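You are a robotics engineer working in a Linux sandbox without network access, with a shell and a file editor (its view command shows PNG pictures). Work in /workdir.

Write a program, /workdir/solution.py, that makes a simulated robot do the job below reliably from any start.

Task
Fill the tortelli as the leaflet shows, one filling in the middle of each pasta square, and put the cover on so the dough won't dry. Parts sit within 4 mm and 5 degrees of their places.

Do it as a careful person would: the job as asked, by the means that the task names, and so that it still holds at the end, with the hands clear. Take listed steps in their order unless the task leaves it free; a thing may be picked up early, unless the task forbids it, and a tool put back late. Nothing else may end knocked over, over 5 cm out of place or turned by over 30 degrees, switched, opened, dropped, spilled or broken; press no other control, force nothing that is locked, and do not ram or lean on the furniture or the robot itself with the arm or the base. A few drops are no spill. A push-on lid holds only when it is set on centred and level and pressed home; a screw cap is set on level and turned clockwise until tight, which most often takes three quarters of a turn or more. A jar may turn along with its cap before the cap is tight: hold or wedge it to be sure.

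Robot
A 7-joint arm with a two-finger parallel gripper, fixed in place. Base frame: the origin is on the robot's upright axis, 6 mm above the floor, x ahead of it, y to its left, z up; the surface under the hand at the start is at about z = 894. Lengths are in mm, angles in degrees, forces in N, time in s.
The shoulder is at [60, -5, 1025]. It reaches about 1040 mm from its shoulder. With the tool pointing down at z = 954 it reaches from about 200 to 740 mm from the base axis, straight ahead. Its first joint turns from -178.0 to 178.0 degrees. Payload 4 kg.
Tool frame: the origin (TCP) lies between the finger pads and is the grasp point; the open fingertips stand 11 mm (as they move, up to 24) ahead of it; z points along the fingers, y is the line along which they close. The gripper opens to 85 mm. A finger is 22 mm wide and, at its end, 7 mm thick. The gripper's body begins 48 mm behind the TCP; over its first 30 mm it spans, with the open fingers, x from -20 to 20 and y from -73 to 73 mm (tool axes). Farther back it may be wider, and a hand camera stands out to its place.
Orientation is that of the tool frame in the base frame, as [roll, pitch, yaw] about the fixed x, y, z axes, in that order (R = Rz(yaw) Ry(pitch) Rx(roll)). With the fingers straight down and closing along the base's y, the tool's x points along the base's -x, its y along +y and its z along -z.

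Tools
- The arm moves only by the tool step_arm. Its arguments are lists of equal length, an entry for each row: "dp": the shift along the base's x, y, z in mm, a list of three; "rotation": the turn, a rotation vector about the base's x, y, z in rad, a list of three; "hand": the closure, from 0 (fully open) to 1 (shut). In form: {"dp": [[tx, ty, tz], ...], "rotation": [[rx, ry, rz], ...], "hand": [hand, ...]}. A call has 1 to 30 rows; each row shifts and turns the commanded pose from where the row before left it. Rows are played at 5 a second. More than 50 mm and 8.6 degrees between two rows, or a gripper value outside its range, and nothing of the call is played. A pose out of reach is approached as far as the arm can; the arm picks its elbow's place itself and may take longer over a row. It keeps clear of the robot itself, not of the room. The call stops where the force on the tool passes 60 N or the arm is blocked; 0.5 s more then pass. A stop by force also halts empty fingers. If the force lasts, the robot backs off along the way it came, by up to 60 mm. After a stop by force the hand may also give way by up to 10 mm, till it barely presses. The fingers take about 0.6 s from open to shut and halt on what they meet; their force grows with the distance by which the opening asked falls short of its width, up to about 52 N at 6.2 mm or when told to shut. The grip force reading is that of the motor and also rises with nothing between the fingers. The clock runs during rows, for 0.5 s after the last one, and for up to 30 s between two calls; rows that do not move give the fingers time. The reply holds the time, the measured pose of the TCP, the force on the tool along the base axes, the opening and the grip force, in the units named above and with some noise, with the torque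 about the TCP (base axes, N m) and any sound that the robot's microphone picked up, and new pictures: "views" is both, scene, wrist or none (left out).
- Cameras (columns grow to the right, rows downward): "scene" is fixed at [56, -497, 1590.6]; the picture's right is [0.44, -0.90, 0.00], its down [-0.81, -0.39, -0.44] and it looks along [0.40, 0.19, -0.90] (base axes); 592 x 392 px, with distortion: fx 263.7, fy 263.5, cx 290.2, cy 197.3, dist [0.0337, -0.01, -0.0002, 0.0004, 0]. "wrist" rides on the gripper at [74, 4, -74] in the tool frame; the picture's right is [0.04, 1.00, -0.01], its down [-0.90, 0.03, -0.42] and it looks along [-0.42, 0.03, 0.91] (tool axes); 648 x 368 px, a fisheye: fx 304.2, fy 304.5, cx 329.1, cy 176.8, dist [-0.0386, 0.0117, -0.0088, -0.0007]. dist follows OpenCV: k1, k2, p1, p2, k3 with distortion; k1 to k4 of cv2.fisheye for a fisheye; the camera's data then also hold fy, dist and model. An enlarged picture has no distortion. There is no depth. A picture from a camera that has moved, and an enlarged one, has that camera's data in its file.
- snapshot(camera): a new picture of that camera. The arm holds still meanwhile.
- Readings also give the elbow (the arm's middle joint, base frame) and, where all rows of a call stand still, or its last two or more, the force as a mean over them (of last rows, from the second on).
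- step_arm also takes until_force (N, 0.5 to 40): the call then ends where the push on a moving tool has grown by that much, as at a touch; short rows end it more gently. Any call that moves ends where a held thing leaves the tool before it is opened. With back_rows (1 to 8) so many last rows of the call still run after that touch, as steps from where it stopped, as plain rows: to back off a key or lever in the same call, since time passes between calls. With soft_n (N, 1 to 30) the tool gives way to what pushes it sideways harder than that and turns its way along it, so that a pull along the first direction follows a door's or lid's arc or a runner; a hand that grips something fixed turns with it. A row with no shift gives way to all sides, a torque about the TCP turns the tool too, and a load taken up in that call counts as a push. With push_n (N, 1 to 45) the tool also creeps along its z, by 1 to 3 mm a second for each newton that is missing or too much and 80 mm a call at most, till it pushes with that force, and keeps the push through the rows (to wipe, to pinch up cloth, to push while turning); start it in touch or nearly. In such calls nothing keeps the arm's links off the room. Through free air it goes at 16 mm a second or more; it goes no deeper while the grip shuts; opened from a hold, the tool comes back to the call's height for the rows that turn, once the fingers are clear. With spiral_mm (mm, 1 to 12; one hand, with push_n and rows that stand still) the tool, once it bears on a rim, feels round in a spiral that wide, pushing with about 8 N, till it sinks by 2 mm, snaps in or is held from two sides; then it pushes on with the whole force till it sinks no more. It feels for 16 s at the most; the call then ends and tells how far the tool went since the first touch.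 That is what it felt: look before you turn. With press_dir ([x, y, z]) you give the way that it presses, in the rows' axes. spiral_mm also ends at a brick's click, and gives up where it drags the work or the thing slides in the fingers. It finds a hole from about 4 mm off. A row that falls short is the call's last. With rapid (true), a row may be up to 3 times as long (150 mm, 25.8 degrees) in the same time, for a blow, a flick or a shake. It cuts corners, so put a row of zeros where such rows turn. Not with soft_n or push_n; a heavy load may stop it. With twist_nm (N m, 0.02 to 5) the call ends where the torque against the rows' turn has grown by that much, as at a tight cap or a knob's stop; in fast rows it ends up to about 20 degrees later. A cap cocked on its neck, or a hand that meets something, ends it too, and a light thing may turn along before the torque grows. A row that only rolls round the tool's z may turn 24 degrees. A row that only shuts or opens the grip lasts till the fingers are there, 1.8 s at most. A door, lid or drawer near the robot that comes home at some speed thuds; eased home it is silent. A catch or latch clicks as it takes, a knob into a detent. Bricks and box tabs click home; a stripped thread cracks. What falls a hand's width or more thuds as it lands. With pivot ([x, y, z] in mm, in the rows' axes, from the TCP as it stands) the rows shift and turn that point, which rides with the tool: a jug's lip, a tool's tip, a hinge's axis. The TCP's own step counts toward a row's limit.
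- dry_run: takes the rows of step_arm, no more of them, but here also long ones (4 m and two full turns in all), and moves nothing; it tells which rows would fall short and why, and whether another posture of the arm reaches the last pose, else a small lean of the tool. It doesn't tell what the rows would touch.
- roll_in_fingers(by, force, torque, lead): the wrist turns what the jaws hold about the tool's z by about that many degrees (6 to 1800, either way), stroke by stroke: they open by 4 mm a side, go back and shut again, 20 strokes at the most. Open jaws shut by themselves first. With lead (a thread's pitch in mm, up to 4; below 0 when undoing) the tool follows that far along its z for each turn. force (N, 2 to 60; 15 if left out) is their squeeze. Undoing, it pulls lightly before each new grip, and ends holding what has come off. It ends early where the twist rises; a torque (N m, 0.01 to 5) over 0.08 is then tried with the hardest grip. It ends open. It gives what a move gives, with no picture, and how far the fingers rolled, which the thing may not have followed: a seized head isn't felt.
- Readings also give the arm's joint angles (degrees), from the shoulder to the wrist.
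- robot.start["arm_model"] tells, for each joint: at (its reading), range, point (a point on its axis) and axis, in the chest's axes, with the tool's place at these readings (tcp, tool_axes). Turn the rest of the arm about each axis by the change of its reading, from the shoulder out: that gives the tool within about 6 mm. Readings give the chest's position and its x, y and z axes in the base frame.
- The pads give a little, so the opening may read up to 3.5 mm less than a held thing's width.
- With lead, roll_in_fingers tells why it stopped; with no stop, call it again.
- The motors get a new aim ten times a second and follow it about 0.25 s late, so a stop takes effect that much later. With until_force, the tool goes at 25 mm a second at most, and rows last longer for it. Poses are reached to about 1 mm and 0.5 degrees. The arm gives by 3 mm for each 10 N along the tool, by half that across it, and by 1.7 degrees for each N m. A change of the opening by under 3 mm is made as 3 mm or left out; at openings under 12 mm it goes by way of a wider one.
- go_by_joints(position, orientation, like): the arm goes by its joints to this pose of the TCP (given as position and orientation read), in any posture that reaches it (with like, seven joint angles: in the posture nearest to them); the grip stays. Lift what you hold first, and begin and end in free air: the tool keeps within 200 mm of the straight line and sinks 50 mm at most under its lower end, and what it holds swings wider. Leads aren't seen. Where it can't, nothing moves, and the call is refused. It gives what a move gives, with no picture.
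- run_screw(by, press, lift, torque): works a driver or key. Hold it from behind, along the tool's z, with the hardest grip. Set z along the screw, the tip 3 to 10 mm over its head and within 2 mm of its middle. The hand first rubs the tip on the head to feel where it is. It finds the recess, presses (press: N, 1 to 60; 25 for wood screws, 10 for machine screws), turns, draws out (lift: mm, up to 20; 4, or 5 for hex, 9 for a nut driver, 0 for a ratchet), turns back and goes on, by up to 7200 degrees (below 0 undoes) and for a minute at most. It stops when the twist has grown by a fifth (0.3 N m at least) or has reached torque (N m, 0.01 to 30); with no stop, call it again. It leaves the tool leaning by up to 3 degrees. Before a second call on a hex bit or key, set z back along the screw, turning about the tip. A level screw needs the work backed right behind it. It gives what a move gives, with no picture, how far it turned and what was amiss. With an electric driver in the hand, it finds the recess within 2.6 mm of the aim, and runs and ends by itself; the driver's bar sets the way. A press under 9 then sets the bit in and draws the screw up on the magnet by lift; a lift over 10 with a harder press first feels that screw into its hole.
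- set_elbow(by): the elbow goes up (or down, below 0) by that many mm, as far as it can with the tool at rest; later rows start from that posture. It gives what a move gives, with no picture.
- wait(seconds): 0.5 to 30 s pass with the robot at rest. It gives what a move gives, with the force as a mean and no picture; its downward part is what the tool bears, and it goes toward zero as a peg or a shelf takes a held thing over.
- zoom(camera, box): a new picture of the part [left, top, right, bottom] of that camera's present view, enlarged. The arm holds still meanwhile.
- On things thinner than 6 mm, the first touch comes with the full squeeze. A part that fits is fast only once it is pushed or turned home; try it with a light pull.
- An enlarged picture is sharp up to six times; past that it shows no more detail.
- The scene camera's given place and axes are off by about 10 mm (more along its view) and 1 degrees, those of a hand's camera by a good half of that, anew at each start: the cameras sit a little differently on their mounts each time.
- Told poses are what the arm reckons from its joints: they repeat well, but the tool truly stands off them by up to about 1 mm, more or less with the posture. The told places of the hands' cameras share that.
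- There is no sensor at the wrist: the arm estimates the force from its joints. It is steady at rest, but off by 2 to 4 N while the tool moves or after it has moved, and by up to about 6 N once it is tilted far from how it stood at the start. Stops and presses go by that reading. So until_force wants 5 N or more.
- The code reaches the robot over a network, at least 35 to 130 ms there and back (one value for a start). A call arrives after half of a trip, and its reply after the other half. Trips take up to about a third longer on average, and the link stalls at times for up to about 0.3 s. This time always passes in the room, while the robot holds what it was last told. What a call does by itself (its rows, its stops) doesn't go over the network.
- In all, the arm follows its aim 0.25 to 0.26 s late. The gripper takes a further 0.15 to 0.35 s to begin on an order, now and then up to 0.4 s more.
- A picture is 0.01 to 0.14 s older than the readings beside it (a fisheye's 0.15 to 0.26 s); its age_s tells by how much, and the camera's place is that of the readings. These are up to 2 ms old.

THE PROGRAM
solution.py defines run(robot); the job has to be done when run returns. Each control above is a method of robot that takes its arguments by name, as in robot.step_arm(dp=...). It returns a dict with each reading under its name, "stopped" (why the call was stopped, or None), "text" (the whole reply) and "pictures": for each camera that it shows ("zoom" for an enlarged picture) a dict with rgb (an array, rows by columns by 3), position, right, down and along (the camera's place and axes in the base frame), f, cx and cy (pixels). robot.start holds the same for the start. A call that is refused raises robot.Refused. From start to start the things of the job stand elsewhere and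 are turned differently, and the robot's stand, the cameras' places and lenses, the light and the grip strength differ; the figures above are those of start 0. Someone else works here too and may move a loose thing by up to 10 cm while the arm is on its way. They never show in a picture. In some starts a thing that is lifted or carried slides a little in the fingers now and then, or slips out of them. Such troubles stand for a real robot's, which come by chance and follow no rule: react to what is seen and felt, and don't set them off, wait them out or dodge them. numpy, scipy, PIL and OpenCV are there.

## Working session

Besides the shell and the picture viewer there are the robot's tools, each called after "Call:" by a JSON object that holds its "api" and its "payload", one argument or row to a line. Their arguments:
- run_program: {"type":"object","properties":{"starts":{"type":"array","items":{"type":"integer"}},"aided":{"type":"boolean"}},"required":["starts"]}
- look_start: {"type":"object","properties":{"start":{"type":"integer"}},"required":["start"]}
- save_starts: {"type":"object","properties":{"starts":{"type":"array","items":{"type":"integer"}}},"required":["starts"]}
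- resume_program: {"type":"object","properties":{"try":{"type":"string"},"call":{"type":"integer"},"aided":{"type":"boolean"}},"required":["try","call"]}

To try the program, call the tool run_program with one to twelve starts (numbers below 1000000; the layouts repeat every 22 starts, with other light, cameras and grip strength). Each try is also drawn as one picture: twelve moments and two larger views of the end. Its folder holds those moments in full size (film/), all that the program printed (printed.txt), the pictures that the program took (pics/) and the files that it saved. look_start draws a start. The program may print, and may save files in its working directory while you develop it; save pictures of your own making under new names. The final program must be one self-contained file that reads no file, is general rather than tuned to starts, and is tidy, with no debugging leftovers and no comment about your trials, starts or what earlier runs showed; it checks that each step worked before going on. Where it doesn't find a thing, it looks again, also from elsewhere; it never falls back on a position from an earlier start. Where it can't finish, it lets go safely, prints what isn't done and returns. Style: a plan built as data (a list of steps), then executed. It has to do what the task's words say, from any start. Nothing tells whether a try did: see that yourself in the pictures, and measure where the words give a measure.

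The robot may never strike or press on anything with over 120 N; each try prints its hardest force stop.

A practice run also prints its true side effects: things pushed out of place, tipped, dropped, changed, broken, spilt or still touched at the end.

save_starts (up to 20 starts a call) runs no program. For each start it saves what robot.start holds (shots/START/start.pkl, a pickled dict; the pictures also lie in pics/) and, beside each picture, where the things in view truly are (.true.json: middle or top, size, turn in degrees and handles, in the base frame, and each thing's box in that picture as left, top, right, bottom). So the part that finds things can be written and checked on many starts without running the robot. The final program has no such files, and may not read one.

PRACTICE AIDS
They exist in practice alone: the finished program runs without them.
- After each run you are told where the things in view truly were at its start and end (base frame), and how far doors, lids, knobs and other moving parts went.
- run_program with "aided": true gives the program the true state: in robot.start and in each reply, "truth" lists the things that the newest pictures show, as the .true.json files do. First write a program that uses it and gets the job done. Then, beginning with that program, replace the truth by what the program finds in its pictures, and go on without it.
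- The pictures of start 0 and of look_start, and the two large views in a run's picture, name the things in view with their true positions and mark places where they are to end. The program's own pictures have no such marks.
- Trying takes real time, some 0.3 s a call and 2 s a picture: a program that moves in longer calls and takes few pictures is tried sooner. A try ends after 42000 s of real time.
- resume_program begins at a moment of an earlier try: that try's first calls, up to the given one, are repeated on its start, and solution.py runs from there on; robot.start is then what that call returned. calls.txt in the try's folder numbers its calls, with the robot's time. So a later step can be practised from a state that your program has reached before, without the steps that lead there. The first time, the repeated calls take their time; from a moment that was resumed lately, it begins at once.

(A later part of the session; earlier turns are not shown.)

View /workdir/view/a.png

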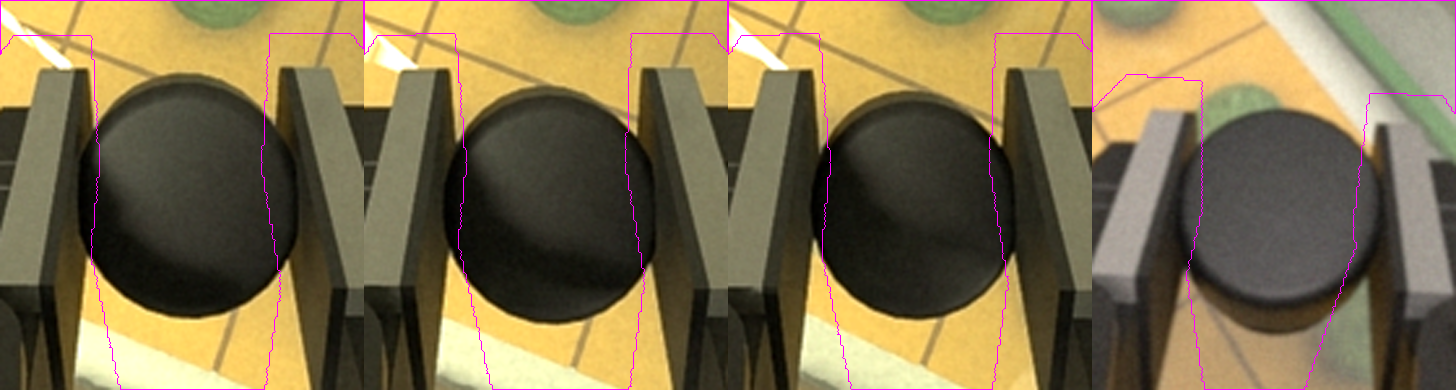

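```bash
cd /workdir && ls && ls src dev && cat build.sh && wc -l src/*.py && cat src/a_geometry.py src/b_camera.py
```

```text
build.sh
dev
mont.py
pics
runs
shots
solution.py
src
start0
tab.py
view
dev:
__pycache__
base.py
devsolution.py
hook.py
layouts.json
load.py
show.py
sol.py
t_cal.py
t_cov.py
t_fill.py
t_hand.py
t_leaf.py
t_plan.py
t_room.py
t_tray.py

src:
a_geometry.py
b_camera.py
c_board.py
d_leaflet.py
e_fillings.py
f_cover.py
g_arm.py
h_bench.py
i_filler.py
j_coverer.py
k_plan.py
#!/bin/bash
cd /workdir && cat src/[a-z]_*.py > dev/sol.py
  149 src/a_geometry.py
  107 src/b_camera.py
  188 src/c_board.py
  111 src/d_leaflet.py
  118 src/e_fillings.py
   91 src/f_cover.py
  201 src/g_arm.py
  229 src/h_bench.py
  263 src/i_filler.py
  213 src/j_coverer.py
   65 src/k_plan.py
 1735 total
"""Fill the tortelli board as its leaflet shows and put the cover on.

Lengths are in mm and angles in degrees, in the robot's base frame. The hand is
always held with its jaws closing level and its camera on the outer side, so a
pose is a place, a heading and a lean from the vertical.
"""
import itertools
from dataclasses import dataclass, replace
from functools import cached_property
from typing import Callable

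import cv2
import numpy as np
from scipy.ndimage import gaussian_filter1d
from scipy.optimize import least_squares
from scipy.spatial.transform import Rotation

UP = np.array([0.0, 0.0, 1.0])


class GiveUp(Exception):
    """A step can't be done."""


class Setback(Exception):
    """Something has happened that may have undone earlier steps."""


# ------------------------------------------------------------------ geometry

def unit(angle):
    """The level unit vector with this bearing."""
    return np.array([np.cos(np.radians(angle)), np.sin(np.radians(angle)), 0.0])


def bearing(vector):
    return float(np.degrees(np.arctan2(vector[1], vector[0])))


def wrap(angle, period=360.0):
    return (angle + period / 2) % period - period / 2


def flat_distance(a, b):
    return float(np.hypot(a[0] - b[0], a[1] - b[1]))


def at_height(point, z):
    return np.array([point[0], point[1], z], float)


def level_axes(yaw):
    return np.column_stack([unit(yaw), unit(yaw + 90), UP])


def normalised(vectors):
    return vectors / np.linalg.norm(vectors, axis=-1, keepdims=True)


def meet_level(origin, rays, z):
    """Where rays from origin meet the level plane at z."""
    return origin + rays * ((z - origin[..., 2:]) / rays[..., 2:])


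def plane_grid(centre, across, along, half_width, half_height, pitch):
    """Points of a regular grid on a plane, as rows by columns by 3."""
    u = np.arange(-half_width, half_width + pitch / 2, pitch)
    v = np.arange(-half_height, half_height + pitch / 2, pitch)
    return centre + u[None, :, None] * across + v[:, None, None] * along


def spokes(angles):
    """Unit vectors in a plane, as an n by 2 array."""
    return np.column_stack([np.cos(np.radians(angles)), np.sin(np.radians(angles))])


def fit_circle(points, radius, slack):
    """Centre and radius of the circle that most points lie on, and how many do."""
    def misses(x):
        return np.linalg.norm(points - x[:2], axis=1) - x[2]

    circle = [0.0, 0.0, radius]
    for spread in (3 * slack, slack / 2):
        circle = least_squares(misses, circle, loss="cauchy", f_scale=spread).x
    return circle[:2], circle[2], int((np.abs(misses(circle)) < slack).sum())


@dataclass
class Rim:
    """A low wall round a level rectangle; centre is at the height of its top."""
    centre: np.ndarray
    yaw: float
    half: np.ndarray
    wall: float = 0.0

    def beyond(self, points):
        """How far points lie outside the wall's outer face."""
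        own = (np.asarray(points, float) - self.centre) @ level_axes(self.yaw)
        return (np.abs(own[..., :2]) - self.half).max(-1)

    def distance(self, points):
        return np.abs(self.beyond(points) + self.wall / 2) - self.wall / 2

    def outline(self, per_side=1):
        corners = np.array([[1, 1], [-1, 1], [-1, -1], [1, -1], [1, 1]]) * self.half
        own = np.linspace(corners[:-1], corners[1:], per_side, endpoint=False).reshape(-1, 2)
        return self.centre + own @ level_axes(self.yaw)[:, :2].T


@dataclass
class Pose:
    """A pose of the hand: its fingers lean from straight down towards heading."""
    at: np.ndarray
    heading: float
    lean: float

    @property
    def axes(self):
        ch, sh = np.cos(np.radians(self.heading)), np.sin(np.radians(self.heading))
        cl, sl = np.cos(np.radians(self.lean)), np.sin(np.radians(self.lean))
        return np.array([[cl * ch, sh, sl * ch], [cl * sh, -ch, sl * sh], [sl, 0.0, -cl]])

    def shifted(self, by):
        return replace(self, at=self.at + by)

    def to_base(self, points):
        return self.at + np.asarray(points, float) @ self.axes.T

    def to_tool(self, points):
        return (np.asarray(points, float) - self.at) @ self.axes

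    @classmethod
    def putting(cls, tool_point, place, heading, lean):
        """The pose that brings a point of the tool frame to a place."""
        pose = cls(np.asarray(place, float), heading, lean)
        return pose.shifted(-pose.axes @ tool_point)


FULL_GAP = 85.0
FINGER_HALF_WIDTH = 11.0


def fingertip_reach(gap):
    """How far the fingertips stand ahead of the TCP; they swing on 57 mm links."""
    def along(opening):
        return np.sqrt(57.0 ** 2 - (opening / 2 - 5) ** 2)
    return 11 + along(gap) - along(FULL_GAP)


# ------------------------------------------------------------------- cameras

GAMMA = 2.2


class Picture:
    """A picture together with the place, axes and lens of its camera."""

    def __init__(self, data):
        self.rgb = np.asarray(data["rgb"], np.float32)
        self.origin = np.array(data["position"], float)
        self.axes = np.column_stack([data["right"], data["down"], data["along"]])
        self.focal = np.array([data["f"], data.get("fy", data["f"])], float)
        self.middle = np.array([data["cx"], data["cy"]], float)
        self.model = data.get("model")
        self.dist = np.array(data.get("dist", np.zeros(5)), float)
        self.usable = np.ones(self.rgb.shape[:2], np.uint8)
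        if self.model == "fisheye":
            rows, columns = np.indices(self.usable.shape)
            radius = np.hypot(columns - self.middle[0], rows - self.middle[1])
            self.usable[radius > 0.92 * self.focal[0]] = 0

    @cached_property
    def tints(self):
        """The picture's tints, taken relative to its mostly grey surroundings."""
        values = tints(cv2.GaussianBlur(self.rgb, (0, 0), 0.8))
        seen = values[::4, ::4][self.usable[::4, ::4] > 0]
        seen = seen[(seen[:, 0] > np.log(50)) & (seen[:, 0] < np.log(245))]
        if len(seen) < 50:
            return values
        grey = seen[seen[:, 2] < np.percentile(seen[:, 2], 10) + 0.25]
        return values - np.median(grey, axis=0)

    def pixels(self, points):
        local = (np.asarray(points, float) - self.origin) @ self.axes
        x, y, z = local[..., 0], local[..., 1], np.maximum(local[..., 2], 1.0)
        k = self.dist
        if self.model == "fisheye":
            r = np.hypot(x, y) + 1e-9
            t = np.arctan2(r, z)
            gain = t * np.polyval([k[3], k[2], k[1], k[0], 1], t * t) / r
            u, v = x * gain, y * gain
        else:
            x, y = np.clip(x / z, -2, 2), np.clip(y / z, -2, 2)
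            r2 = np.minimum(x * x + y * y, 2.5)
            gain = np.polyval([k[4], k[1], k[0], 1], r2)
            u = x * gain + 2 * k[2] * x * y + k[3] * (r2 + 2 * x * x)
            v = y * gain + 2 * k[3] * x * y + k[2] * (r2 + 2 * y * y)
        return np.stack([u, v], -1) * self.focal + self.middle

    def rays(self, pixels):
        """Unit directions in the base frame through an n by 2 array of pixels."""
        flat = ((np.asarray(pixels, float) - self.middle) / self.focal).reshape(-1, 1, 2)
        lens = cv2.fisheye if self.model == "fisheye" else cv2
        flat = lens.undistortPoints(flat, np.eye(3), self.dist).reshape(-1, 2)
        return normalised(np.column_stack([flat, np.ones(len(flat))]) @ self.axes.T)

    def sample(self, points, image=None):
        """The image's values at a rows by columns array of points, and which are in sight."""
        where = self.pixels(points).astype(np.float32)
        values = cv2.remap(self.rgb if image is None else image, where, None,
                           cv2.INTER_LINEAR, borderMode=cv2.BORDER_REPLICATE)
        return values, cv2.remap(self.usable, where, None, cv2.INTER_NEAREST) > 0

    def mm_per_pixel(self, point):
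        return np.linalg.norm(point - self.origin) / self.focal[0]

    def hide(self, corners):
        """Leave out what a convex body with these corners hides."""
        outline = cv2.convexHull(np.round(self.pixels(corners)).astype(np.int32))
        cv2.fillConvexPoly(self.usable, outline, 0)


def tints(rgb):
    """Log brightness, redness against green, and yellowness against blue."""
    r, g, b = np.moveaxis(np.log(rgb + 8.0), -1, 0)
    return np.stack([(r + g) / 2, r - g, (r + g) / 2 - b], -1).astype(np.float32)


def blobs(mask, least_area):
    """The connected parts of a mask, each as an array of (column, row)."""
    count, labels, stats, _ = cv2.connectedComponentsWithStats(mask.astype(np.uint8))
    return [np.argwhere(labels == n)[:, ::-1] for n in range(1, count)
            if stats[n, cv2.CC_STAT_AREA] >= least_area]


def smooth_mask(mask, operation, size):
    kernel = cv2.getStructuringElement(cv2.MORPH_ELLIPSE, (size, size))
    return cv2.morphologyEx(mask.astype(np.uint8), operation, kernel) > 0


def without_holes(mask):
    mask = mask.astype(np.uint8)
    outlines, _ = cv2.findContours(mask, cv2.RETR_EXTERNAL, cv2.CHAIN_APPROX_SIMPLE)
    return cv2.drawContours(mask, outlines, -1, 1, cv2.FILLED) > 0


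def peaks(response, offsets):
    """For each row of response: the offset of its peak, between samples, and its height."""
    rows = np.arange(len(response))
    index = response[:, 1:-1].argmax(1) + 1
    before, top, after = (response[rows, index + n] for n in (-1, 0, 1))
    shift = 0.5 * (before - after) / np.minimum(before - 2 * top + after, -1e-9)
    is_peak = (top >= before) & (top >= after)
    return offsets[index] + np.clip(shift, -1, 1) * (offsets[1] - offsets[0]), top * is_peak
```

```bash
cd /workdir && cat src/c_board.py src/d_leaflet.py
```

```text
# ----------------------------------------------------------------- the board

# The set's parts keep their proportions; these are their sizes at scale 1.
SQUARE, HALF_CUT = 68.3, 0.55
BOARD_HALF = np.array([195.0, 91.5])
RIM_WIDTH, RIM_TOP, LINER_TOP, PASTA_TOP = 7.0, 14.6, 6.3, 7.3
SCALE_RANGE = (0.75, 1.2)


@dataclass
class Board:
    """centre lies on the pasta; the green edge is on the left when facing along yaw."""
    centre: np.ndarray
    yaw: float
    scale: float

    @property
    def table(self):
        return self.centre[2] - PASTA_TOP * self.scale

    def to_base(self, points):
        return self.centre + self.scale * np.asarray(points, float) @ level_axes(self.yaw).T

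    def to_own(self, points):
        return (np.asarray(points, float) - self.centre) @ level_axes(self.yaw) / self.scale

    def square(self, edge, number):
        """The middle of a pasta square, 1 to 5, in the row along the green or ochre edge."""
        side = 0.5 if edge == "green" else -0.5
        return self.to_base([(number - 3) * SQUARE, side * SQUARE, 0])

    @property
    def rim(self):
        return Rim(self.to_base([0, 0, RIM_TOP - PASTA_TOP]), self.yaw, BOARD_HALF * self.scale,
                   RIM_WIDTH * self.scale)


def pasta_mask(values):
    return (values[..., 2] > 0.6) & (values[..., 1] > 0.03) & (values[..., 1] < 0.6)


def spot_board(picture, z):
    """The board's rough pose from the outline of its pasta, supposed at height z."""
    pitch = 3.0
    points = plane_grid(np.array([450.0, 0.0, z]), unit(0), unit(90), 600, 900, pitch)
    values, seen = picture.sample(points, picture.tints)
    mask = without_holes(smooth_mask(pasta_mask(values) & seen, cv2.MORPH_CLOSE, 3))
    best = None
    for blob in blobs(smooth_mask(mask, cv2.MORPH_OPEN, 9), 2000):
        corners = cv2.boxPoints(cv2.minAreaRect(points[blob[:, 1], blob[:, 0], :2]
                                                .astype(np.float32)))
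        short, long = sorted([corners[1] - corners[0], corners[2] - corners[1]],
                             key=np.linalg.norm)
        length, width = np.linalg.norm(long), np.linalg.norm(short)
        scale, fill = length / (5 * SQUARE), len(blob) * pitch ** 2 / (length * width)
        if (SCALE_RANGE[0] < scale < SCALE_RANGE[1] and 2.0 < length / width < 2.9
                and fill > (best[0] if best else 0.55)):
            best = fill, Board(at_height(corners.mean(0), z), bearing(long), scale)


def green_edge_evidence(picture, board):
    """Above 0 where the board's left rim is greener than its right one."""
    along = np.linspace(-0.9, 0.9, 60) * BOARD_HALF[0]
    rims = [[[x, side * (BOARD_HALF[1] - RIM_WIDTH / 2), RIM_TOP - PASTA_TOP] for x in along]
            for side in (1, -1)]
    colours, seen = picture.sample(board.to_base(rims))
    if seen.sum(1).min() < 10:
        return 0.0
    left, right = (np.median(row[ok, 1]) for row, ok in zip(tints(colours), seen))
    return float(right - left)


def grid_marks():
    """Points on the cuts and the outline of the pasta: place, normal, is it outline."""
    marks = []
    spread = np.linspace(0.12, 0.88, 7)
    for line, cell, t in itertools.product(np.arange(-2.5, 3), (-1, 0), spread):
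        marks.append((line, cell + t, 0, np.sign(line), 0, 0, abs(line) > 2))
    for line, cell, t in itertools.product((-1, 0, 1), np.arange(-2.5, 2), spread):
        marks.append((cell + t, line, 0, 0, line or 1, 0, line != 0))
    marks = np.array(marks, float)
    normals, is_outline = marks[:, 3:6], marks[:, 6:]
    return marks[:, :3] * SQUARE - HALF_CUT * is_outline * normals, normals, is_outline[:, 0] > 0


GRID_PLACES, GRID_NORMALS, GRID_IS_OUTLINE = grid_marks()


def trace_grid(picture, board, search):
    """Find the grid marks near where board has them: which, their rays, how many in sight."""
    step = max(0.2, picture.mm_per_pixel(board.centre) / 3)
    offsets = np.arange(-search - 6 * step, search + 6.5 * step, step)
    across = GRID_PLACES[:, None] + offsets[None, :, None] * GRID_NORMALS[:, None]
    along = np.cross(GRID_NORMALS, UP)[:, None]
    strips = [picture.sample(board.to_base(across + s * along)) for s in (-3, -1.5, 0, 1.5, 3)]
    colours = np.mean([strip[0] for strip in strips], 0)
    seen = np.all([strip[1] for strip in strips], (0, 2))
    values = tints(colours)
    cut = gaussian_filter1d(values[..., 0], 3, axis=1, order=2, mode="nearest") * 9
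    light = (colours / (colours[:, :, :1].mean(1, keepdims=True) + 8)) ** GAMMA
    whiteness = light[..., 2] - light[..., 0]
    outline = gaussian_filter1d(whiteness, 3, axis=1, order=1, mode="nearest") * 3
    found, strength = peaks(np.where(GRID_IS_OUTLINE[:, None], outline, cut), offsets)
    yellow = values[:, :4, 2].mean(1) > 0.55
    which = np.flatnonzero(seen & yellow & (strength > np.where(GRID_IS_OUTLINE, 0.05, 0.015)))
    points = board.to_base(GRID_PLACES[which] + found[which, None] * GRID_NORMALS[which])
    return which, normalised(points - picture.origin), int(seen.sum())


def grid_misses(board, which, origin, rays):
    """By how much the rays miss their grid lines."""
    points = board.to_own(meet_level(origin, rays, board.centre[2]))
    return ((points - GRID_PLACES[which]) * GRID_NORMALS[which]).sum(1)


def bare_share(picture, board):
    """How much of the pasta's supposed place, as far as it is in sight, lacks its colour."""
    points = plane_grid(np.zeros(3), unit(0), unit(90), 2.4 * SQUARE, 0.9 * SQUARE, 5)
    values, seen = picture.sample(board.to_base(points), picture.tints)
    return ((values[..., 2] < 0.2) & seen).sum() / max(seen.sum(), 1)


def fit_board(picture, board, searches=(10, 3), fit_scale=False):
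    """The board's exact pose near the given one, or None if its grid isn't there."""
    def varied(x):
        return Board(board.centre + [x[0], x[1], 0], board.yaw + x[2],
                     board.scale * (1 + fit_scale * x[3] / 100))

    for search in searches:
        which, rays, in_sight = trace_grid(picture, board, search)
        if len(which) < 25:
            return None
        fit = least_squares(lambda x: np.append(
            grid_misses(varied(x), which, picture.origin, rays), 0.01 * x),
            np.zeros(4), loss="soft_l1", f_scale=0.3)
        board = varied(fit.x)
    slack = 1.5 if fit_scale else 0.8
    agree = which[np.abs(fit.fun[:-4]) < slack]
    both_ways = np.abs(GRID_NORMALS[agree, :2]).sum(0).min() >= 8
    fits = len(agree) > 0.5 * in_sight and both_ways and bare_share(picture, board) < 0.08
    DEBUG.update(fit=(len(which), len(agree), in_sight, both_ways, round(bare_share(picture, board), 2)))
    return board if fits else None


def find_board(picture, z, scale=None):
    """The board anywhere in the picture, or None."""
    board = spot_board(picture, z)
    if board:
        board = fit_board(picture, replace(board, scale=scale or board.scale),
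                          (16, 6, 3), fit_scale=scale is None)
    if board and green_edge_evidence(picture, board) < 0:
        board.yaw = wrap(board.yaw + 180)
    return board


def calibrate(sightings, board):
    """Adjust the hand camera's mount and the board to pictures from several poses.

    A sighting is a picture with the grid marks and rays found in it. Returns the
    camera's shift and turn in its own axes, the board, and the remaining scatter.
    """
    def unpack(x):
        turn = Rotation.from_rotvec(x[3:6], degrees=True).as_matrix()
        return x[:3], turn, Board(board.centre + x[6:9], board.yaw + x[9],
                                  board.scale * (1 + x[10] / 100))

    def misses(x):
        shift, turn, adjusted = unpack(x)
        parts = []
        for (picture, which, rays), stray in zip(sightings, x[11:].reshape(-1, 6)):
            wobble = Rotation.from_rotvec(stray[3:], degrees=True).as_matrix()
            parts.append(grid_misses(
                adjusted, which, picture.origin + picture.axes @ shift + stray[:3],
                rays @ (wobble @ picture.axes @ turn @ picture.axes.T).T))
        return np.concatenate(parts)

    spread = np.array([5.0] * 3 + [0.6] * 3 + [100.0] * 5
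                      + ([0.4] * 3 + [0.05] * 3) * len(sightings))

    def weighed(x):
        miss = misses(x) / 0.3
        return np.append(miss / (1 + miss ** 2) ** 0.4, x / spread)

    x = least_squares(weighed, np.zeros(len(spread)), x_scale=np.minimum(spread, 1)).x
    return (*unpack(x), float(np.median(np.abs(misses(x)))))


# --------------------------------------------------------------- the leaflet

# Places on the sheet, in widths: to the right of its middle, and up from its foot.
SHEET_LEAN, SHEET_HEIGHT, SHEET_DEPTH = 30.0, 0.73, 0.46
PANEL_PITCH, DRAWING_HEIGHT = 0.319, 0.459
DRAWINGS = np.array([[n * PANEL_PITCH, DRAWING_HEIGHT] for n in (-1, 0, 1)])
ICONS = DRAWINGS + [0.121, 0.164]


@dataclass
class Leaflet:
    """foot is the middle of the sheet's lower edge, which runs to the right along yaw."""
    foot: np.ndarray
    yaw: float
    width: float

    @property
    def axes(self):
        """To the right, up the sheet, out of the sheet."""
        lean = np.radians(SHEET_LEAN)
        up = np.sin(lean) * unit(self.yaw + 90) + np.cos(lean) * UP
        out = np.cos(lean) * unit(self.yaw - 90) + np.sin(lean) * UP
        return np.column_stack([unit(self.yaw), up, out])

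    def to_base(self, places):
        return self.foot + self.width * np.asarray(places, float)[..., :2] @ self.axes[:, :2].T

    @property
    def sheet(self):
        return self.to_base(list(itertools.product(np.linspace(-0.51, 0.51, 9),
                                                   np.linspace(-0.01, SHEET_HEIGHT, 7))))

    def distance(self, points):
        """How far points are from the leaflet and its stand."""
        right, up, out = np.moveaxis((points - self.foot) @ self.axes, -1, 0)
        beyond = [np.abs(right) - self.width / 2, up - SHEET_HEIGHT * self.width, out]
        return np.linalg.norm(np.maximum(beyond, 0), axis=0)

    def wall_distance(self, points):
        """How far points are in front of the stand's back, behind which the wall may be."""
        return SHEET_DEPTH * self.width - (points - self.foot) @ unit(self.yaw + 90)


def find_leaflet(picture, table):
    """The leaflet, known by its three coloured drawings and their icons, or None."""
    yellow = picture.tints[..., 2]
    window = np.ones((int(picture.focal[0] / 7),) * 2, np.uint8)
    paper = cv2.morphologyEx(cv2.GaussianBlur(yellow, (0, 0), 2), cv2.MORPH_OPEN, window)
    mask = smooth_mask((yellow - paper > 0.2) & (picture.usable > 0), cv2.MORPH_CLOSE, 3)
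    spots = sorted(blobs(mask, 12), key=len, reverse=True)[:60]
    if len(spots) < 5:
        return None
    middles = np.array([spot.mean(0) for spot in spots])
    rays = picture.rays(middles)
    marks = np.vstack([DRAWINGS, ICONS[1:]])
    rise = DRAWING_HEIGHT * np.cos(np.radians(SHEET_LEAN))
    best = None
    for pair in itertools.permutations(np.flatnonzero(rays[:25, 2] < -0.1), 2):
        left, right = (rays[n] / -rays[n, 2] for n in pair)
        width_per_drop = np.linalg.norm(right - left) / (2 * PANEL_PITCH)
        drop = (picture.origin[2] - table) / (1 + rise * width_per_drop)
        leaflet = Leaflet(np.zeros(3), bearing(right - left), drop * width_per_drop)
        if not 300 < leaflet.width < 560:
            continue
        middle = picture.origin + drop * (left + right) / 2
        leaflet.foot = middle - leaflet.to_base(DRAWINGS[1])
        if (picture.origin - middle) @ leaflet.axes[:, 2] < 0:
            continue
        gaps = np.linalg.norm(picture.pixels(leaflet.to_base(marks))[:, None] - middles, axis=2)
        areas = np.array([len(spots[n]) for n in gaps.argmin(1)])
        miss = gaps.min(1).max() * picture.mm_per_pixel(middle) / leaflet.width
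        if areas[:3].min() > 2 * areas[3:].max() and miss < (best[0] if best else 0.04):
            best = miss, leaflet


def read_leaflet(picture, leaflet):
    """The leaflet's filling steps in their order, each as (kind, edge); None if unclear."""
    pitch = 0.0015

    def patch(place, half_width, half_height):
        grid = plane_grid(np.zeros(3), unit(0), unit(90), half_width, half_height, pitch)[..., :2]
        colours, seen = picture.sample(leaflet.to_base(grid + place))
        return grid, tints(cv2.GaussianBlur(colours, (0, 0), 1)), seen.mean()

    icons = [patch(place, 0.012, 0.012) for place in ICONS[1:]]
    panels = [patch(place, 0.15, 0.115) for place in DRAWINGS]
    if min(seen for _, _, seen in icons + panels) < 0.9:
        return None
    redness = [np.median(values[..., 1]) for _, values, _ in icons]
    if abs(redness[0] - redness[1]) < 0.15:
        return None
    kinds = ["spinach", "chickpea"][::1 if redness[0] < redness[1] else -1]

    def strongest(tint):
        return grid[tint > max(0.05, 0.55 * np.percentile(tint, 99.8))]

    grid = panels[0][0]
    empty, *filled = (values - np.median(values, (0, 1)) for _, values, _ in panels)
    pasta, green_edge = grid[pasta_mask(empty)], strongest(-empty[..., 1])
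    arrows = [strongest(values[..., 1] - 0.3 * values[..., 2]) for values in filled]
    if min(map(len, [pasta, green_edge, *arrows])) < 20:
        return None
    across = np.linalg.svd(green_edge - green_edge.mean(0), full_matrices=False)[2][1]
    across *= np.sign((green_edge.mean(0) - pasta.mean(0)) @ across)
    nearer_green = (np.median(arrows[0] @ across) - np.median(arrows[1] @ across))
    if abs(nearer_green) < 0.015:
        return None
    return list(zip(kinds, ["green", "ochre"][::1 if nearer_green > 0 else -1]))
```

```bash
cd /workdir && cat src/e_fillings.py src/f_cover.py src/g_arm.py
```

```text
# ----------------------------------------------- the fillings and their tray

# From above a filling looks like a ball whose centre lies FILLING_HEART over its foot.
FILLING_RADIUS, FILLING_HEART = 15.0, 6.0
TRAY_FLOOR, TRAY_RIM_TOP, TRAY_WALL = 4.0, 12.5, 3.5
TRAY_LENGTHS, TRAY_WIDTHS = (235, 350), (120, 190)


@dataclass(eq=False)
class Filling:
    kind: str
    foot: np.ndarray


def kind_masks(values):
    red, yellow = values[..., 1], values[..., 2]
    return {"spinach": (red < -0.08) & (yellow > 0.15),
            "chickpea": (red > -0.04) & (red < 0.21) & (yellow > 0.27) & (yellow < 0.82)}


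def outline_filling(picture, heart, radius):
    """The kind of the filling that shows near heart and the ray to its centre, or None."""
    directions, steps = spokes(np.arange(0, 360, 7.5)), np.arange(0.3, 1.42, 0.03) * radius
    for _ in range(2):
        sight = normalised(heart - picture.origin)
        across = normalised(np.cross(sight, picture.axes[:, 1]))
        plane = np.array([across, np.cross(sight, across)])
        values, seen = picture.sample(heart + steps[:, None] * (directions @ plane)[:, None],
                                      picture.tints)
        hues = np.stack([values[..., 1], np.exp(-values[..., 2])], -1)
        unlike = np.linalg.norm(hues - np.median(hues[:, :8], (0, 1)), axis=2)
        found, strength = peaks(gaussian_filter1d(unlike, 2, axis=1, order=1), steps)
        clear = seen.all(1) & (strength > 0.008)
        if clear.sum() < 28:
            return None
        shift, size, agreeing = fit_circle(found[clear, None] * directions[clear], radius,
                                           max(1.0, picture.mm_per_pixel(heart)))
        heart = heart + shift @ plane
    own = np.median(values[:, :12], (0, 1))
    DEBUG.update(size=size/radius, agreeing=agreeing, own=own)
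    kinds = [kind for kind, fits in kind_masks(own).items() if fits]
    if kinds and agreeing >= 26 and 0.85 < size / radius < 1.15:
        return kinds[0], normalised(heart - picture.origin)
    return None

DEBUG = {}

def find_fillings(picture, scale, floor_at, likely=()):
    """The fillings in a picture; floor_at gives the height of what lies under a place."""
    radius, heart, pitch = FILLING_RADIUS * scale, FILLING_HEART * scale, 2.0
    z = floor_at(picture.origin) + heart
    reach = 1.3 * (picture.origin[2] - z)
    points = plane_grid(at_height(picture.origin, z), unit(0), unit(90), reach, reach, pitch)
    values, seen = picture.sample(points, picture.tints)
    guesses = []
    for mask in kind_masks(values).values():
        mask = smooth_mask(mask & seen, cv2.MORPH_CLOSE, 3).astype(np.uint8)
        depth = cv2.GaussianBlur(cv2.distanceTransform(mask, cv2.DIST_L2, 5), (0, 0), 1) * pitch
        is_peak = depth == cv2.dilate(depth, np.ones((9, 9)))
        guesses += list(points[is_peak & (depth > 0.45 * radius) & (depth < 1.4 * radius)])
    fillings = []
    for guess in guesses[:60] + [place + heart * UP for place in likely]:
        if any(flat_distance(guess, other.foot) < radius for other in fillings):
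            continue
        outline = outline_filling(picture, guess, radius)
        if outline:
            kind, ray = outline
            foot = meet_level(picture.origin, ray, floor_at(guess) + heart) - heart * UP
            if all(flat_distance(foot, other.foot) > radius for other in fillings):
                fillings.append(Filling(kind, foot)); fillings[-1].debug = dict(DEBUG)
    return fillings


def best_pair(profile, offsets, spans):
    """The two offsets, a span apart, at which a profile is highest, and their score."""
    apart = offsets[None, :] - offsets[:, None]
    strength = np.sqrt(np.maximum(profile, 0))
    scores = np.outer(strength, strength) * ((apart > spans[0]) & (apart < spans[1]))
    return offsets[list(np.unravel_index(scores.argmax(), scores.shape))], scores.max()


def find_tray(picture, near, table):
    """The tray's rim, which shows as a thin dark and yellowish line, or None."""
    pitch, reach = 1.5, 270
    offsets = np.arange(-reach, reach + pitch / 2, pitch)
    centre = at_height(near, table + TRAY_RIM_TOP)
    values, seen = picture.sample(plane_grid(centre, unit(0), unit(90), reach, reach, pitch),
                                  picture.tints)
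    lines = cv2.morphologyEx(values[..., 2] - 0.3 * values[..., 0], cv2.MORPH_TOPHAT,
                             cv2.getStructuringElement(cv2.MORPH_ELLIPSE, (11, 11)))
    lines = (np.clip(lines - 0.03, 0, 0.25) * seen).astype(np.float32)

    def rectangle(yaw):
        turn = cv2.getRotationMatrix2D((reach / pitch,) * 2, float(yaw), 1)
        turned = cv2.warpAffine(lines, turn, lines.shape)
        sides, _ = best_pair(turned[:, np.abs(offsets) < 130].mean(1), offsets, TRAY_WIDTHS)
        along = turned[(offsets > sides[0]) & (offsets < sides[1])].sum(0) * pitch / 150
        ends, end_score = best_pair(along, offsets, TRAY_LENGTHS)
        across = turned[:, (offsets > ends[0]) & (offsets < ends[1])].sum(1) * pitch / 290
        sides, side_score = best_pair(across, offsets, TRAY_WIDTHS)
        return np.sqrt(side_score * end_score), yaw, (along, ends), (across, sides)

    def outer_face(profile, line, outward):
        places = line + outward * np.arange(0, 9, 0.25)
        heights = np.interp(places, offsets, profile)
        return places[np.argmax(heights < 0.6 * heights[0])]

    yaw = max(map(rectangle, np.arange(0, 180, 2)))[1]
    score, yaw, *both = max(map(rectangle, yaw + np.arange(-2, 2.1, 0.25)))
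    DEBUG.update(score=score)
    if score < 0.08:
        return None
    faces = np.array([[outer_face(profile, line, outward) for line, outward in zip(pair, (-1, 1))]
                      for profile, pair in both])
    return Rim(centre + level_axes(yaw)[:, :2] @ faces.mean(1), yaw,
               (faces[:, 1] - faces[:, 0]) / 2 + 1, TRAY_WALL)


# ----------------------------------------------------------------- the cover

COVER_HALF = np.array([185.5, 81.5])
COVER_TOP, KNOB_TOP, KNOB_RADIUS = 37.0, 68.3, 14.22


@dataclass
class Cover:
    """knob is the middle of the knob's top; the cover's length runs along yaw."""
    knob: np.ndarray
    yaw: float
    scale: float

    @property
    def rim(self):
        top = self.knob - (KNOB_TOP - COVER_TOP) * self.scale * UP
        return Rim(top, self.yaw, COVER_HALF * self.scale, COVER_HALF[1] * self.scale)


def fit_knob(picture, guess, scale):
    """The middle of the top of a dark knob that shows near guess, or None.

    Only the far side of the knob's outline belongs to its top. Its size tells its distance.
    """
    radius = KNOB_RADIUS * scale
    steps = np.arange(0.4, 1.7, 0.01) * radius
    blur = max(0.25, picture.mm_per_pixel(guess)) / (steps[1] - steps[0])
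    for _ in range(3):
        directions = spokes(bearing(guess - picture.origin) + np.arange(-100, 101, 5))
        colours, seen = picture.sample(guess + steps[:, None] * (directions @ np.eye(2, 3))[:, None])
        light = np.minimum(colours.mean(2) / (np.median(colours[:, :15]) + 8), 5)
        found, strength = peaks(gaussian_filter1d(light, blur, axis=1, order=1) * blur, steps)
        clear = (strength > 0.05) & (seen | (steps > found[:, None] + 0.5)).all(1)
        if clear.sum() < 20:
            return None
        shift, size, agreeing = fit_circle(found[clear, None] * directions[clear], radius,
                                           max(0.25, 0.6 * picture.mm_per_pixel(guess)))
        guess = guess + at_height(shift, 0)
    if agreeing < 20 or not 0.8 < size / radius < 1.35:
        return None
    return picture.origin + (guess - picture.origin) * radius / size


def dark_spots(picture, z, radius):
    """Where a knob's top could be, supposed at height z; the darkest places first."""
    pitch, reach = 2.5, 2.2 * (picture.origin[2] - z)
    points = plane_grid(at_height(picture.origin, z - radius / 2), unit(0), unit(90),
                        reach, reach, pitch)
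    values, seen = picture.sample(points, picture.tints)
    window = cv2.getStructuringElement(cv2.MORPH_ELLIPSE, (int(4 * radius / pitch) | 1,) * 2)
    darkness = cv2.morphologyEx(values[..., 0], cv2.MORPH_BLACKHAT, window) * seen
    spots = []
    for blob in blobs(smooth_mask(darkness > 0.35, cv2.MORPH_OPEN, 5), 2 * (radius / pitch) ** 2):
        rows, columns = blob[:, 1], blob[:, 0]
        if np.ptp(blob, axis=0).max() * pitch < 6 * radius:
            spots.append((-darkness[rows, columns].mean(),
                          at_height(points[rows, columns].mean(0), z)))
    return [place for _, place in sorted(spots, key=lambda spot: spot[0])]


def cover_yaw(picture, knob, scale):
    """The yaw at which faint straight edges frame a knob best, and how well they do."""
    reach = 230
    top = knob - (KNOB_TOP - COVER_TOP) * scale * UP
    values, seen = picture.sample(
        plane_grid(top, scale * unit(0), scale * unit(90), reach, reach, 1.0), picture.tints)
    values = cv2.GaussianBlur(values * np.float32([1, 5, 3]), (0, 0), 1.2)
    seen = cv2.erode(seen.astype(np.uint8), np.ones((7, 7)))[..., None]
    slopes = [np.gradient(values, axis=axis) * seen for axis in (1, 0)]
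    piece = 32

    def side(normal, half_across, half_along):
        count = int(1.8 * half_along / piece)
        outward, along = spokes([normal, normal + 90])
        where = (reach + (half_across + np.arange(-12, 13))[None, :, None] * outward
                 + np.arange(-count * piece / 2, count * piece / 2, 2)[:, None, None] * along)
        slope = sum(share * cv2.remap(image, where.astype(np.float32), None, cv2.INTER_LINEAR)
                    for share, image in zip(outward, slopes))
        pieces = np.clip(slope, -0.04, 0.04).reshape(count, piece // 2, -1, 3).mean(1)
        return np.tanh((pieces ** 2).sum(2) / 0.04 ** 2).sum(0).max()

    def framing(yaw):
        return sum(side(yaw + turn, *COVER_HALF[::-1 if turn % 180 else 1])
                   for turn in (0, 90, 180, 270))

    rough = np.array([framing(yaw) for yaw in range(180)])
    yaws = rough.argmax() + np.arange(-1.5, 1.55, 0.1)
    fine = gaussian_filter1d([framing(yaw) for yaw in yaws], 2, mode="nearest")
    return float(yaws[fine.argmax()]), float(fine.max() - np.median(rough))


# ------------------------------------------------------------------- the arm

# Balls that enclose the hand, its camera and the wrist: centre (tool frame) and radius.
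HAND_BALLS = np.array([[0, 25, -5, 32], [0, -25, -5, 32], [0, 42, -60, 36], [0, -42, -60, 36],
                       [84, 0, -86, 42], [0, 0, -110, 55], [0, 0, -180, 80], [0, 0, -300, 65]],
                      float)


class Arm:
    """Moves the hand and knows which poses it can take."""

    def __init__(self, robot):
        self.robot = robot
        self.opening = FULL_GAP
        self.note(robot.start)
        model = robot.start["arm_model"]
        shoulder, elbow, wrist = np.array(model["point"], float)[[1, 3, 5]]
        self.shoulder = np.array(robot.start["chest position"]) + at_height(
            model["point"][0], shoulder[2])
        self.upper = np.linalg.norm(elbow - shoulder)
        self.fore = np.linalg.norm(wrist - elbow)
        self.hand = np.linalg.norm(model["tcp"] - wrist)

    def note(self, reply):
        self.axes = Rotation.from_euler("xyz", reply["orientation"], degrees=True).as_matrix()
        self.pose = Pose(np.array(reply["position"], float), bearing(self.axes[:, 1]) + 90,
                         np.degrees(np.arctan2(self.axes[2, 0], -self.axes[2, 2])))
        self.joints = np.array(reply["joint angles"], float)
        self.gap = reply["finger_gap"]
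        self.force = np.array(reply["contact_force"], float)

    def azimuth(self, point):
        return bearing(point - self.shoulder)

    def posture(self, pose):
        """The joint angles that reach a pose with the elbow up, or None."""
        axes = pose.axes
        wrist = pose.at - self.hand * axes[:, 2] - self.shoulder
        span, radius = np.linalg.norm(wrist), np.hypot(wrist[0], wrist[1])
        if not 290 < span < self.upper + self.fore - 8 or radius < 170:
            return None

        def corner(a, b, opposite):
            return np.arccos((a * a + b * b - opposite * opposite) / (2 * a * b))

        tilt = np.arctan2(radius, wrist[2]) - corner(self.upper, span, self.fore)
        fold = np.pi - corner(self.upper, self.fore, span)
        forearm = level_axes(bearing(wrist)) @ Rotation.from_euler("y", tilt + fold).as_matrix()
        hand = forearm.T @ axes * [-1, -1, 1]
        twist, roll = np.arctan2(hand[1, 2], hand[0, 2]), np.arctan2(hand[2, 1], -hand[2, 0])
        bend = np.arccos(np.clip(hand[2, 2], -1, 1))
        return np.array([bearing(wrist), *np.degrees([tilt, 0, fold, -twist, bend, -roll])])

    def between(self, start, end, share):
        """A pose on the straight way from start to end; the camera never swings inward."""
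        inner, outer = self.azimuth(start.at), self.azimuth(end.at)
        wound = self.joints[6] if start is self.pose else 0.0
        off_radial = wound + wrap(start.heading - inner - wound)
        turn = wrap(end.heading - outer) - off_radial + wrap(outer - inner)
        return Pose(start.at + share * (end.at - start.at), start.heading + share * turn,
                    start.lean + share * (end.lean - start.lean))

    def rows(self, poses):
        """The shift and the turn from each pose to the next, beginning where the hand is."""
        places = np.array([self.pose.at] + [pose.at for pose in poses])
        turns = Rotation.from_matrix(np.array([self.axes] + [pose.axes for pose in poses]))
        return np.hstack([np.diff(places, axis=0), (turns[1:] * turns[:-1].inv()).as_rotvec()])

    def order(self, rows):
        closure = float(np.clip(1 - self.opening / FULL_GAP, 0, 1))
        return dict(dp=rows[:, :3].tolist(), rotation=rows[:, 3:].tolist(),
                    hand=[closure] * len(rows))

    def play(self, poses, **options):
        """Go through poses, one a row. False if the arm was stopped on the way."""
        rows = self.rows(poses)
        lengths = np.linalg.norm(rows.reshape(-1, 2, 3), axis=2) / [48.0, np.radians(8.2)]
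        parts = lengths.max(1).astype(int) + 1
        rows = np.repeat(rows / parts[:, None], parts, axis=0)
        for first in range(0, len(rows), 30):
            reply = self.robot.step_arm(**self.order(rows[first:first + 30]), **options)
            self.note(reply)
            if reply["stopped"]:
                return False
        return True

    def move(self, goal, speed=200.0):
        """Ease to a pose in a straight line and come to rest. True if it was reached."""
        start, end = self.pose, self.between(self.pose, goal, 1)
        turn = np.hypot(end.heading - start.heading, end.lean - start.lean)
        count = int(5 * max(np.linalg.norm(end.at - start.at), 5 * turn) / speed) + 2
        paces = np.array([0.5] + [1.0] * (count - 2) + [0.5])
        poses = [self.between(start, goal, share) for share in np.cumsum(paces) / paces.sum()]
        return self.play(poses + [goal]) and self.is_at(goal)

    def is_at(self, goal):
        return (np.linalg.norm(self.pose.at - goal.at) < 5
                and np.abs(self.axes - goal.axes).max() < 0.05)

    def feel(self, goal, speed=10.0, force=5.0):
        """Creep to a pose. True if the hand touched something before it got there."""
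        start = self.pose
        count = int(5 * np.linalg.norm(goal.at - start.at) / speed) + 1
        poses = [self.between(start, goal, n / count) for n in range(1, count + 1)]
        return not self.play(poses, until_force=force)

    def set_opening(self, opening):
        self.opening = opening
        self.note(self.robot.step_arm(**self.order(np.zeros((2, 6)))))

    def rise(self, by):
        return self.move(self.pose.shifted(by * UP), 150)

    def holds(self):
        return self.gap > max(self.opening + 1.2, 12)

    def rest(self):
        self.note(self.robot.wait(seconds=0.5))

    def tool_at(self, joints):
        """The place and axes of the tool at these joint angles."""
        model = self.robot.start["arm_model"]
        place, axes = np.array(model["tcp"]), Rotation.from_matrix(np.transpose(model["tool_axes"]))
        chain = zip(model["point"], model["axis"], joints - np.array(model["at"]))
        for point, axis, change in reversed(list(chain)):
            turn = Rotation.from_rotvec(change * np.array(axis), degrees=True)
            place, axes = point + turn.apply(place - point), turn * axes
        return place + self.robot.start["chest position"], axes

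    def turn_joints(self, joints, halvings=2):
        """Go through free air to these joint angles, by halves if the whole way is refused."""
        place, axes = self.tool_at(joints)
        try:
            self.note(self.robot.go_by_joints(
                position=place.tolist(), like=joints.tolist(),
                orientation=axes.as_euler("xyz", degrees=True).tolist()))
            return True
        except self.robot.Refused:
            middle = (self.joints + joints) / 2
            stays_high = self.tool_at(middle)[0][2] > min(place[2], self.pose.at[2]) - 50
            return (halvings > 0 and stays_high and self.turn_joints(middle, halvings - 1)
                    and self.turn_joints(joints, halvings - 1))

    def swing(self, goal):
        """Go through free air to about this pose, and arrive with the elbow up."""
        return self.turn_joints(self.posture(goal)) or self.move(goal)

    def raise_elbow(self):
        """Bring the elbow back up if it has drifted to one side."""
        if abs(self.joints[2]) > 30 and self.joints[1] > 20:
            try:
                self.note(self.robot.set_elbow(by=100))
            except self.robot.Refused:
                pass


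class Eye:
    """The hand's camera, with the correction of its mount once that is known."""

    def __init__(self, robot, arm):
        self.robot, self.arm = robot, arm
        self.shift, self.turn = np.zeros(3), np.eye(3)
        self.mount = Picture(robot.start["pictures"]["wrist"])
        self.mount.origin = (self.mount.origin - arm.pose.at) @ arm.axes
        self.mount.axes = arm.axes.T @ self.mount.axes

    def develop(self, data):
        """Correct a picture's camera and blank out the fingers."""
        picture = Picture(data)
        picture.origin = picture.origin + picture.axes @ self.shift
        picture.axes = picture.axes @ self.turn
        inner, tip = self.arm.gap / 2, fingertip_reach(self.arm.gap)
        pad = [(12.5, inner - 1, tip + 1.5), (12.5, inner + 10, tip + 1.5),
               (12.5, inner - 1, tip - 40), (12.5, inner + 20, tip - 40)]
        links = [(20, inner - 4, tip - 37), (20, inner + 32, tip - 37), (20, 0, -50), (38, 0, -75),
                 (20, 78, -75)]
        for part, side in itertools.product((pad, links), (1, -1)):
            corners = np.vstack([np.multiply(part, [face, side, 1]) for face in (1, -1)])
            picture.hide(self.arm.pose.at + corners @ self.arm.axes.T)
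        return picture

    def look(self):
        return self.develop(self.robot.snapshot(camera="wrist")["pictures"]["wrist"])

    def zoom(self, target, size):
        """An enlarged picture, size wide, around target; it comes out square for any box."""
        mount, target = self.mount, (target - self.arm.pose.at) @ self.arm.axes
        ends = mount.pixels(target + np.outer([-size / 2, size / 2], mount.axes[:, 0]))
        widest = mount.middle[0] + 0.8 * mount.focal[0] * np.array([-1, 1])
        left, right = np.clip(ends[:, 0], widest[0] + [0, 40], widest[1] - [40, 0])
        row = np.clip(ends[:, 1].mean(), 12, len(mount.usable) - 12)
        box = [int(value) for value in (left, row - 12, right, row + 12)]
        return self.develop(self.robot.zoom(camera="wrist", box=box)["pictures"]["zoom"])

    def aimed(self, target, distance, heading, lean, above_axis):
        """The pose that shows target from this distance, above the picture's middle."""
        angle = np.radians(above_axis)
        sight = self.mount.axes @ [0, -np.sin(angle), np.cos(angle)]
        return Pose.putting(self.mount.origin + distance * sight, target, heading, lean)
```

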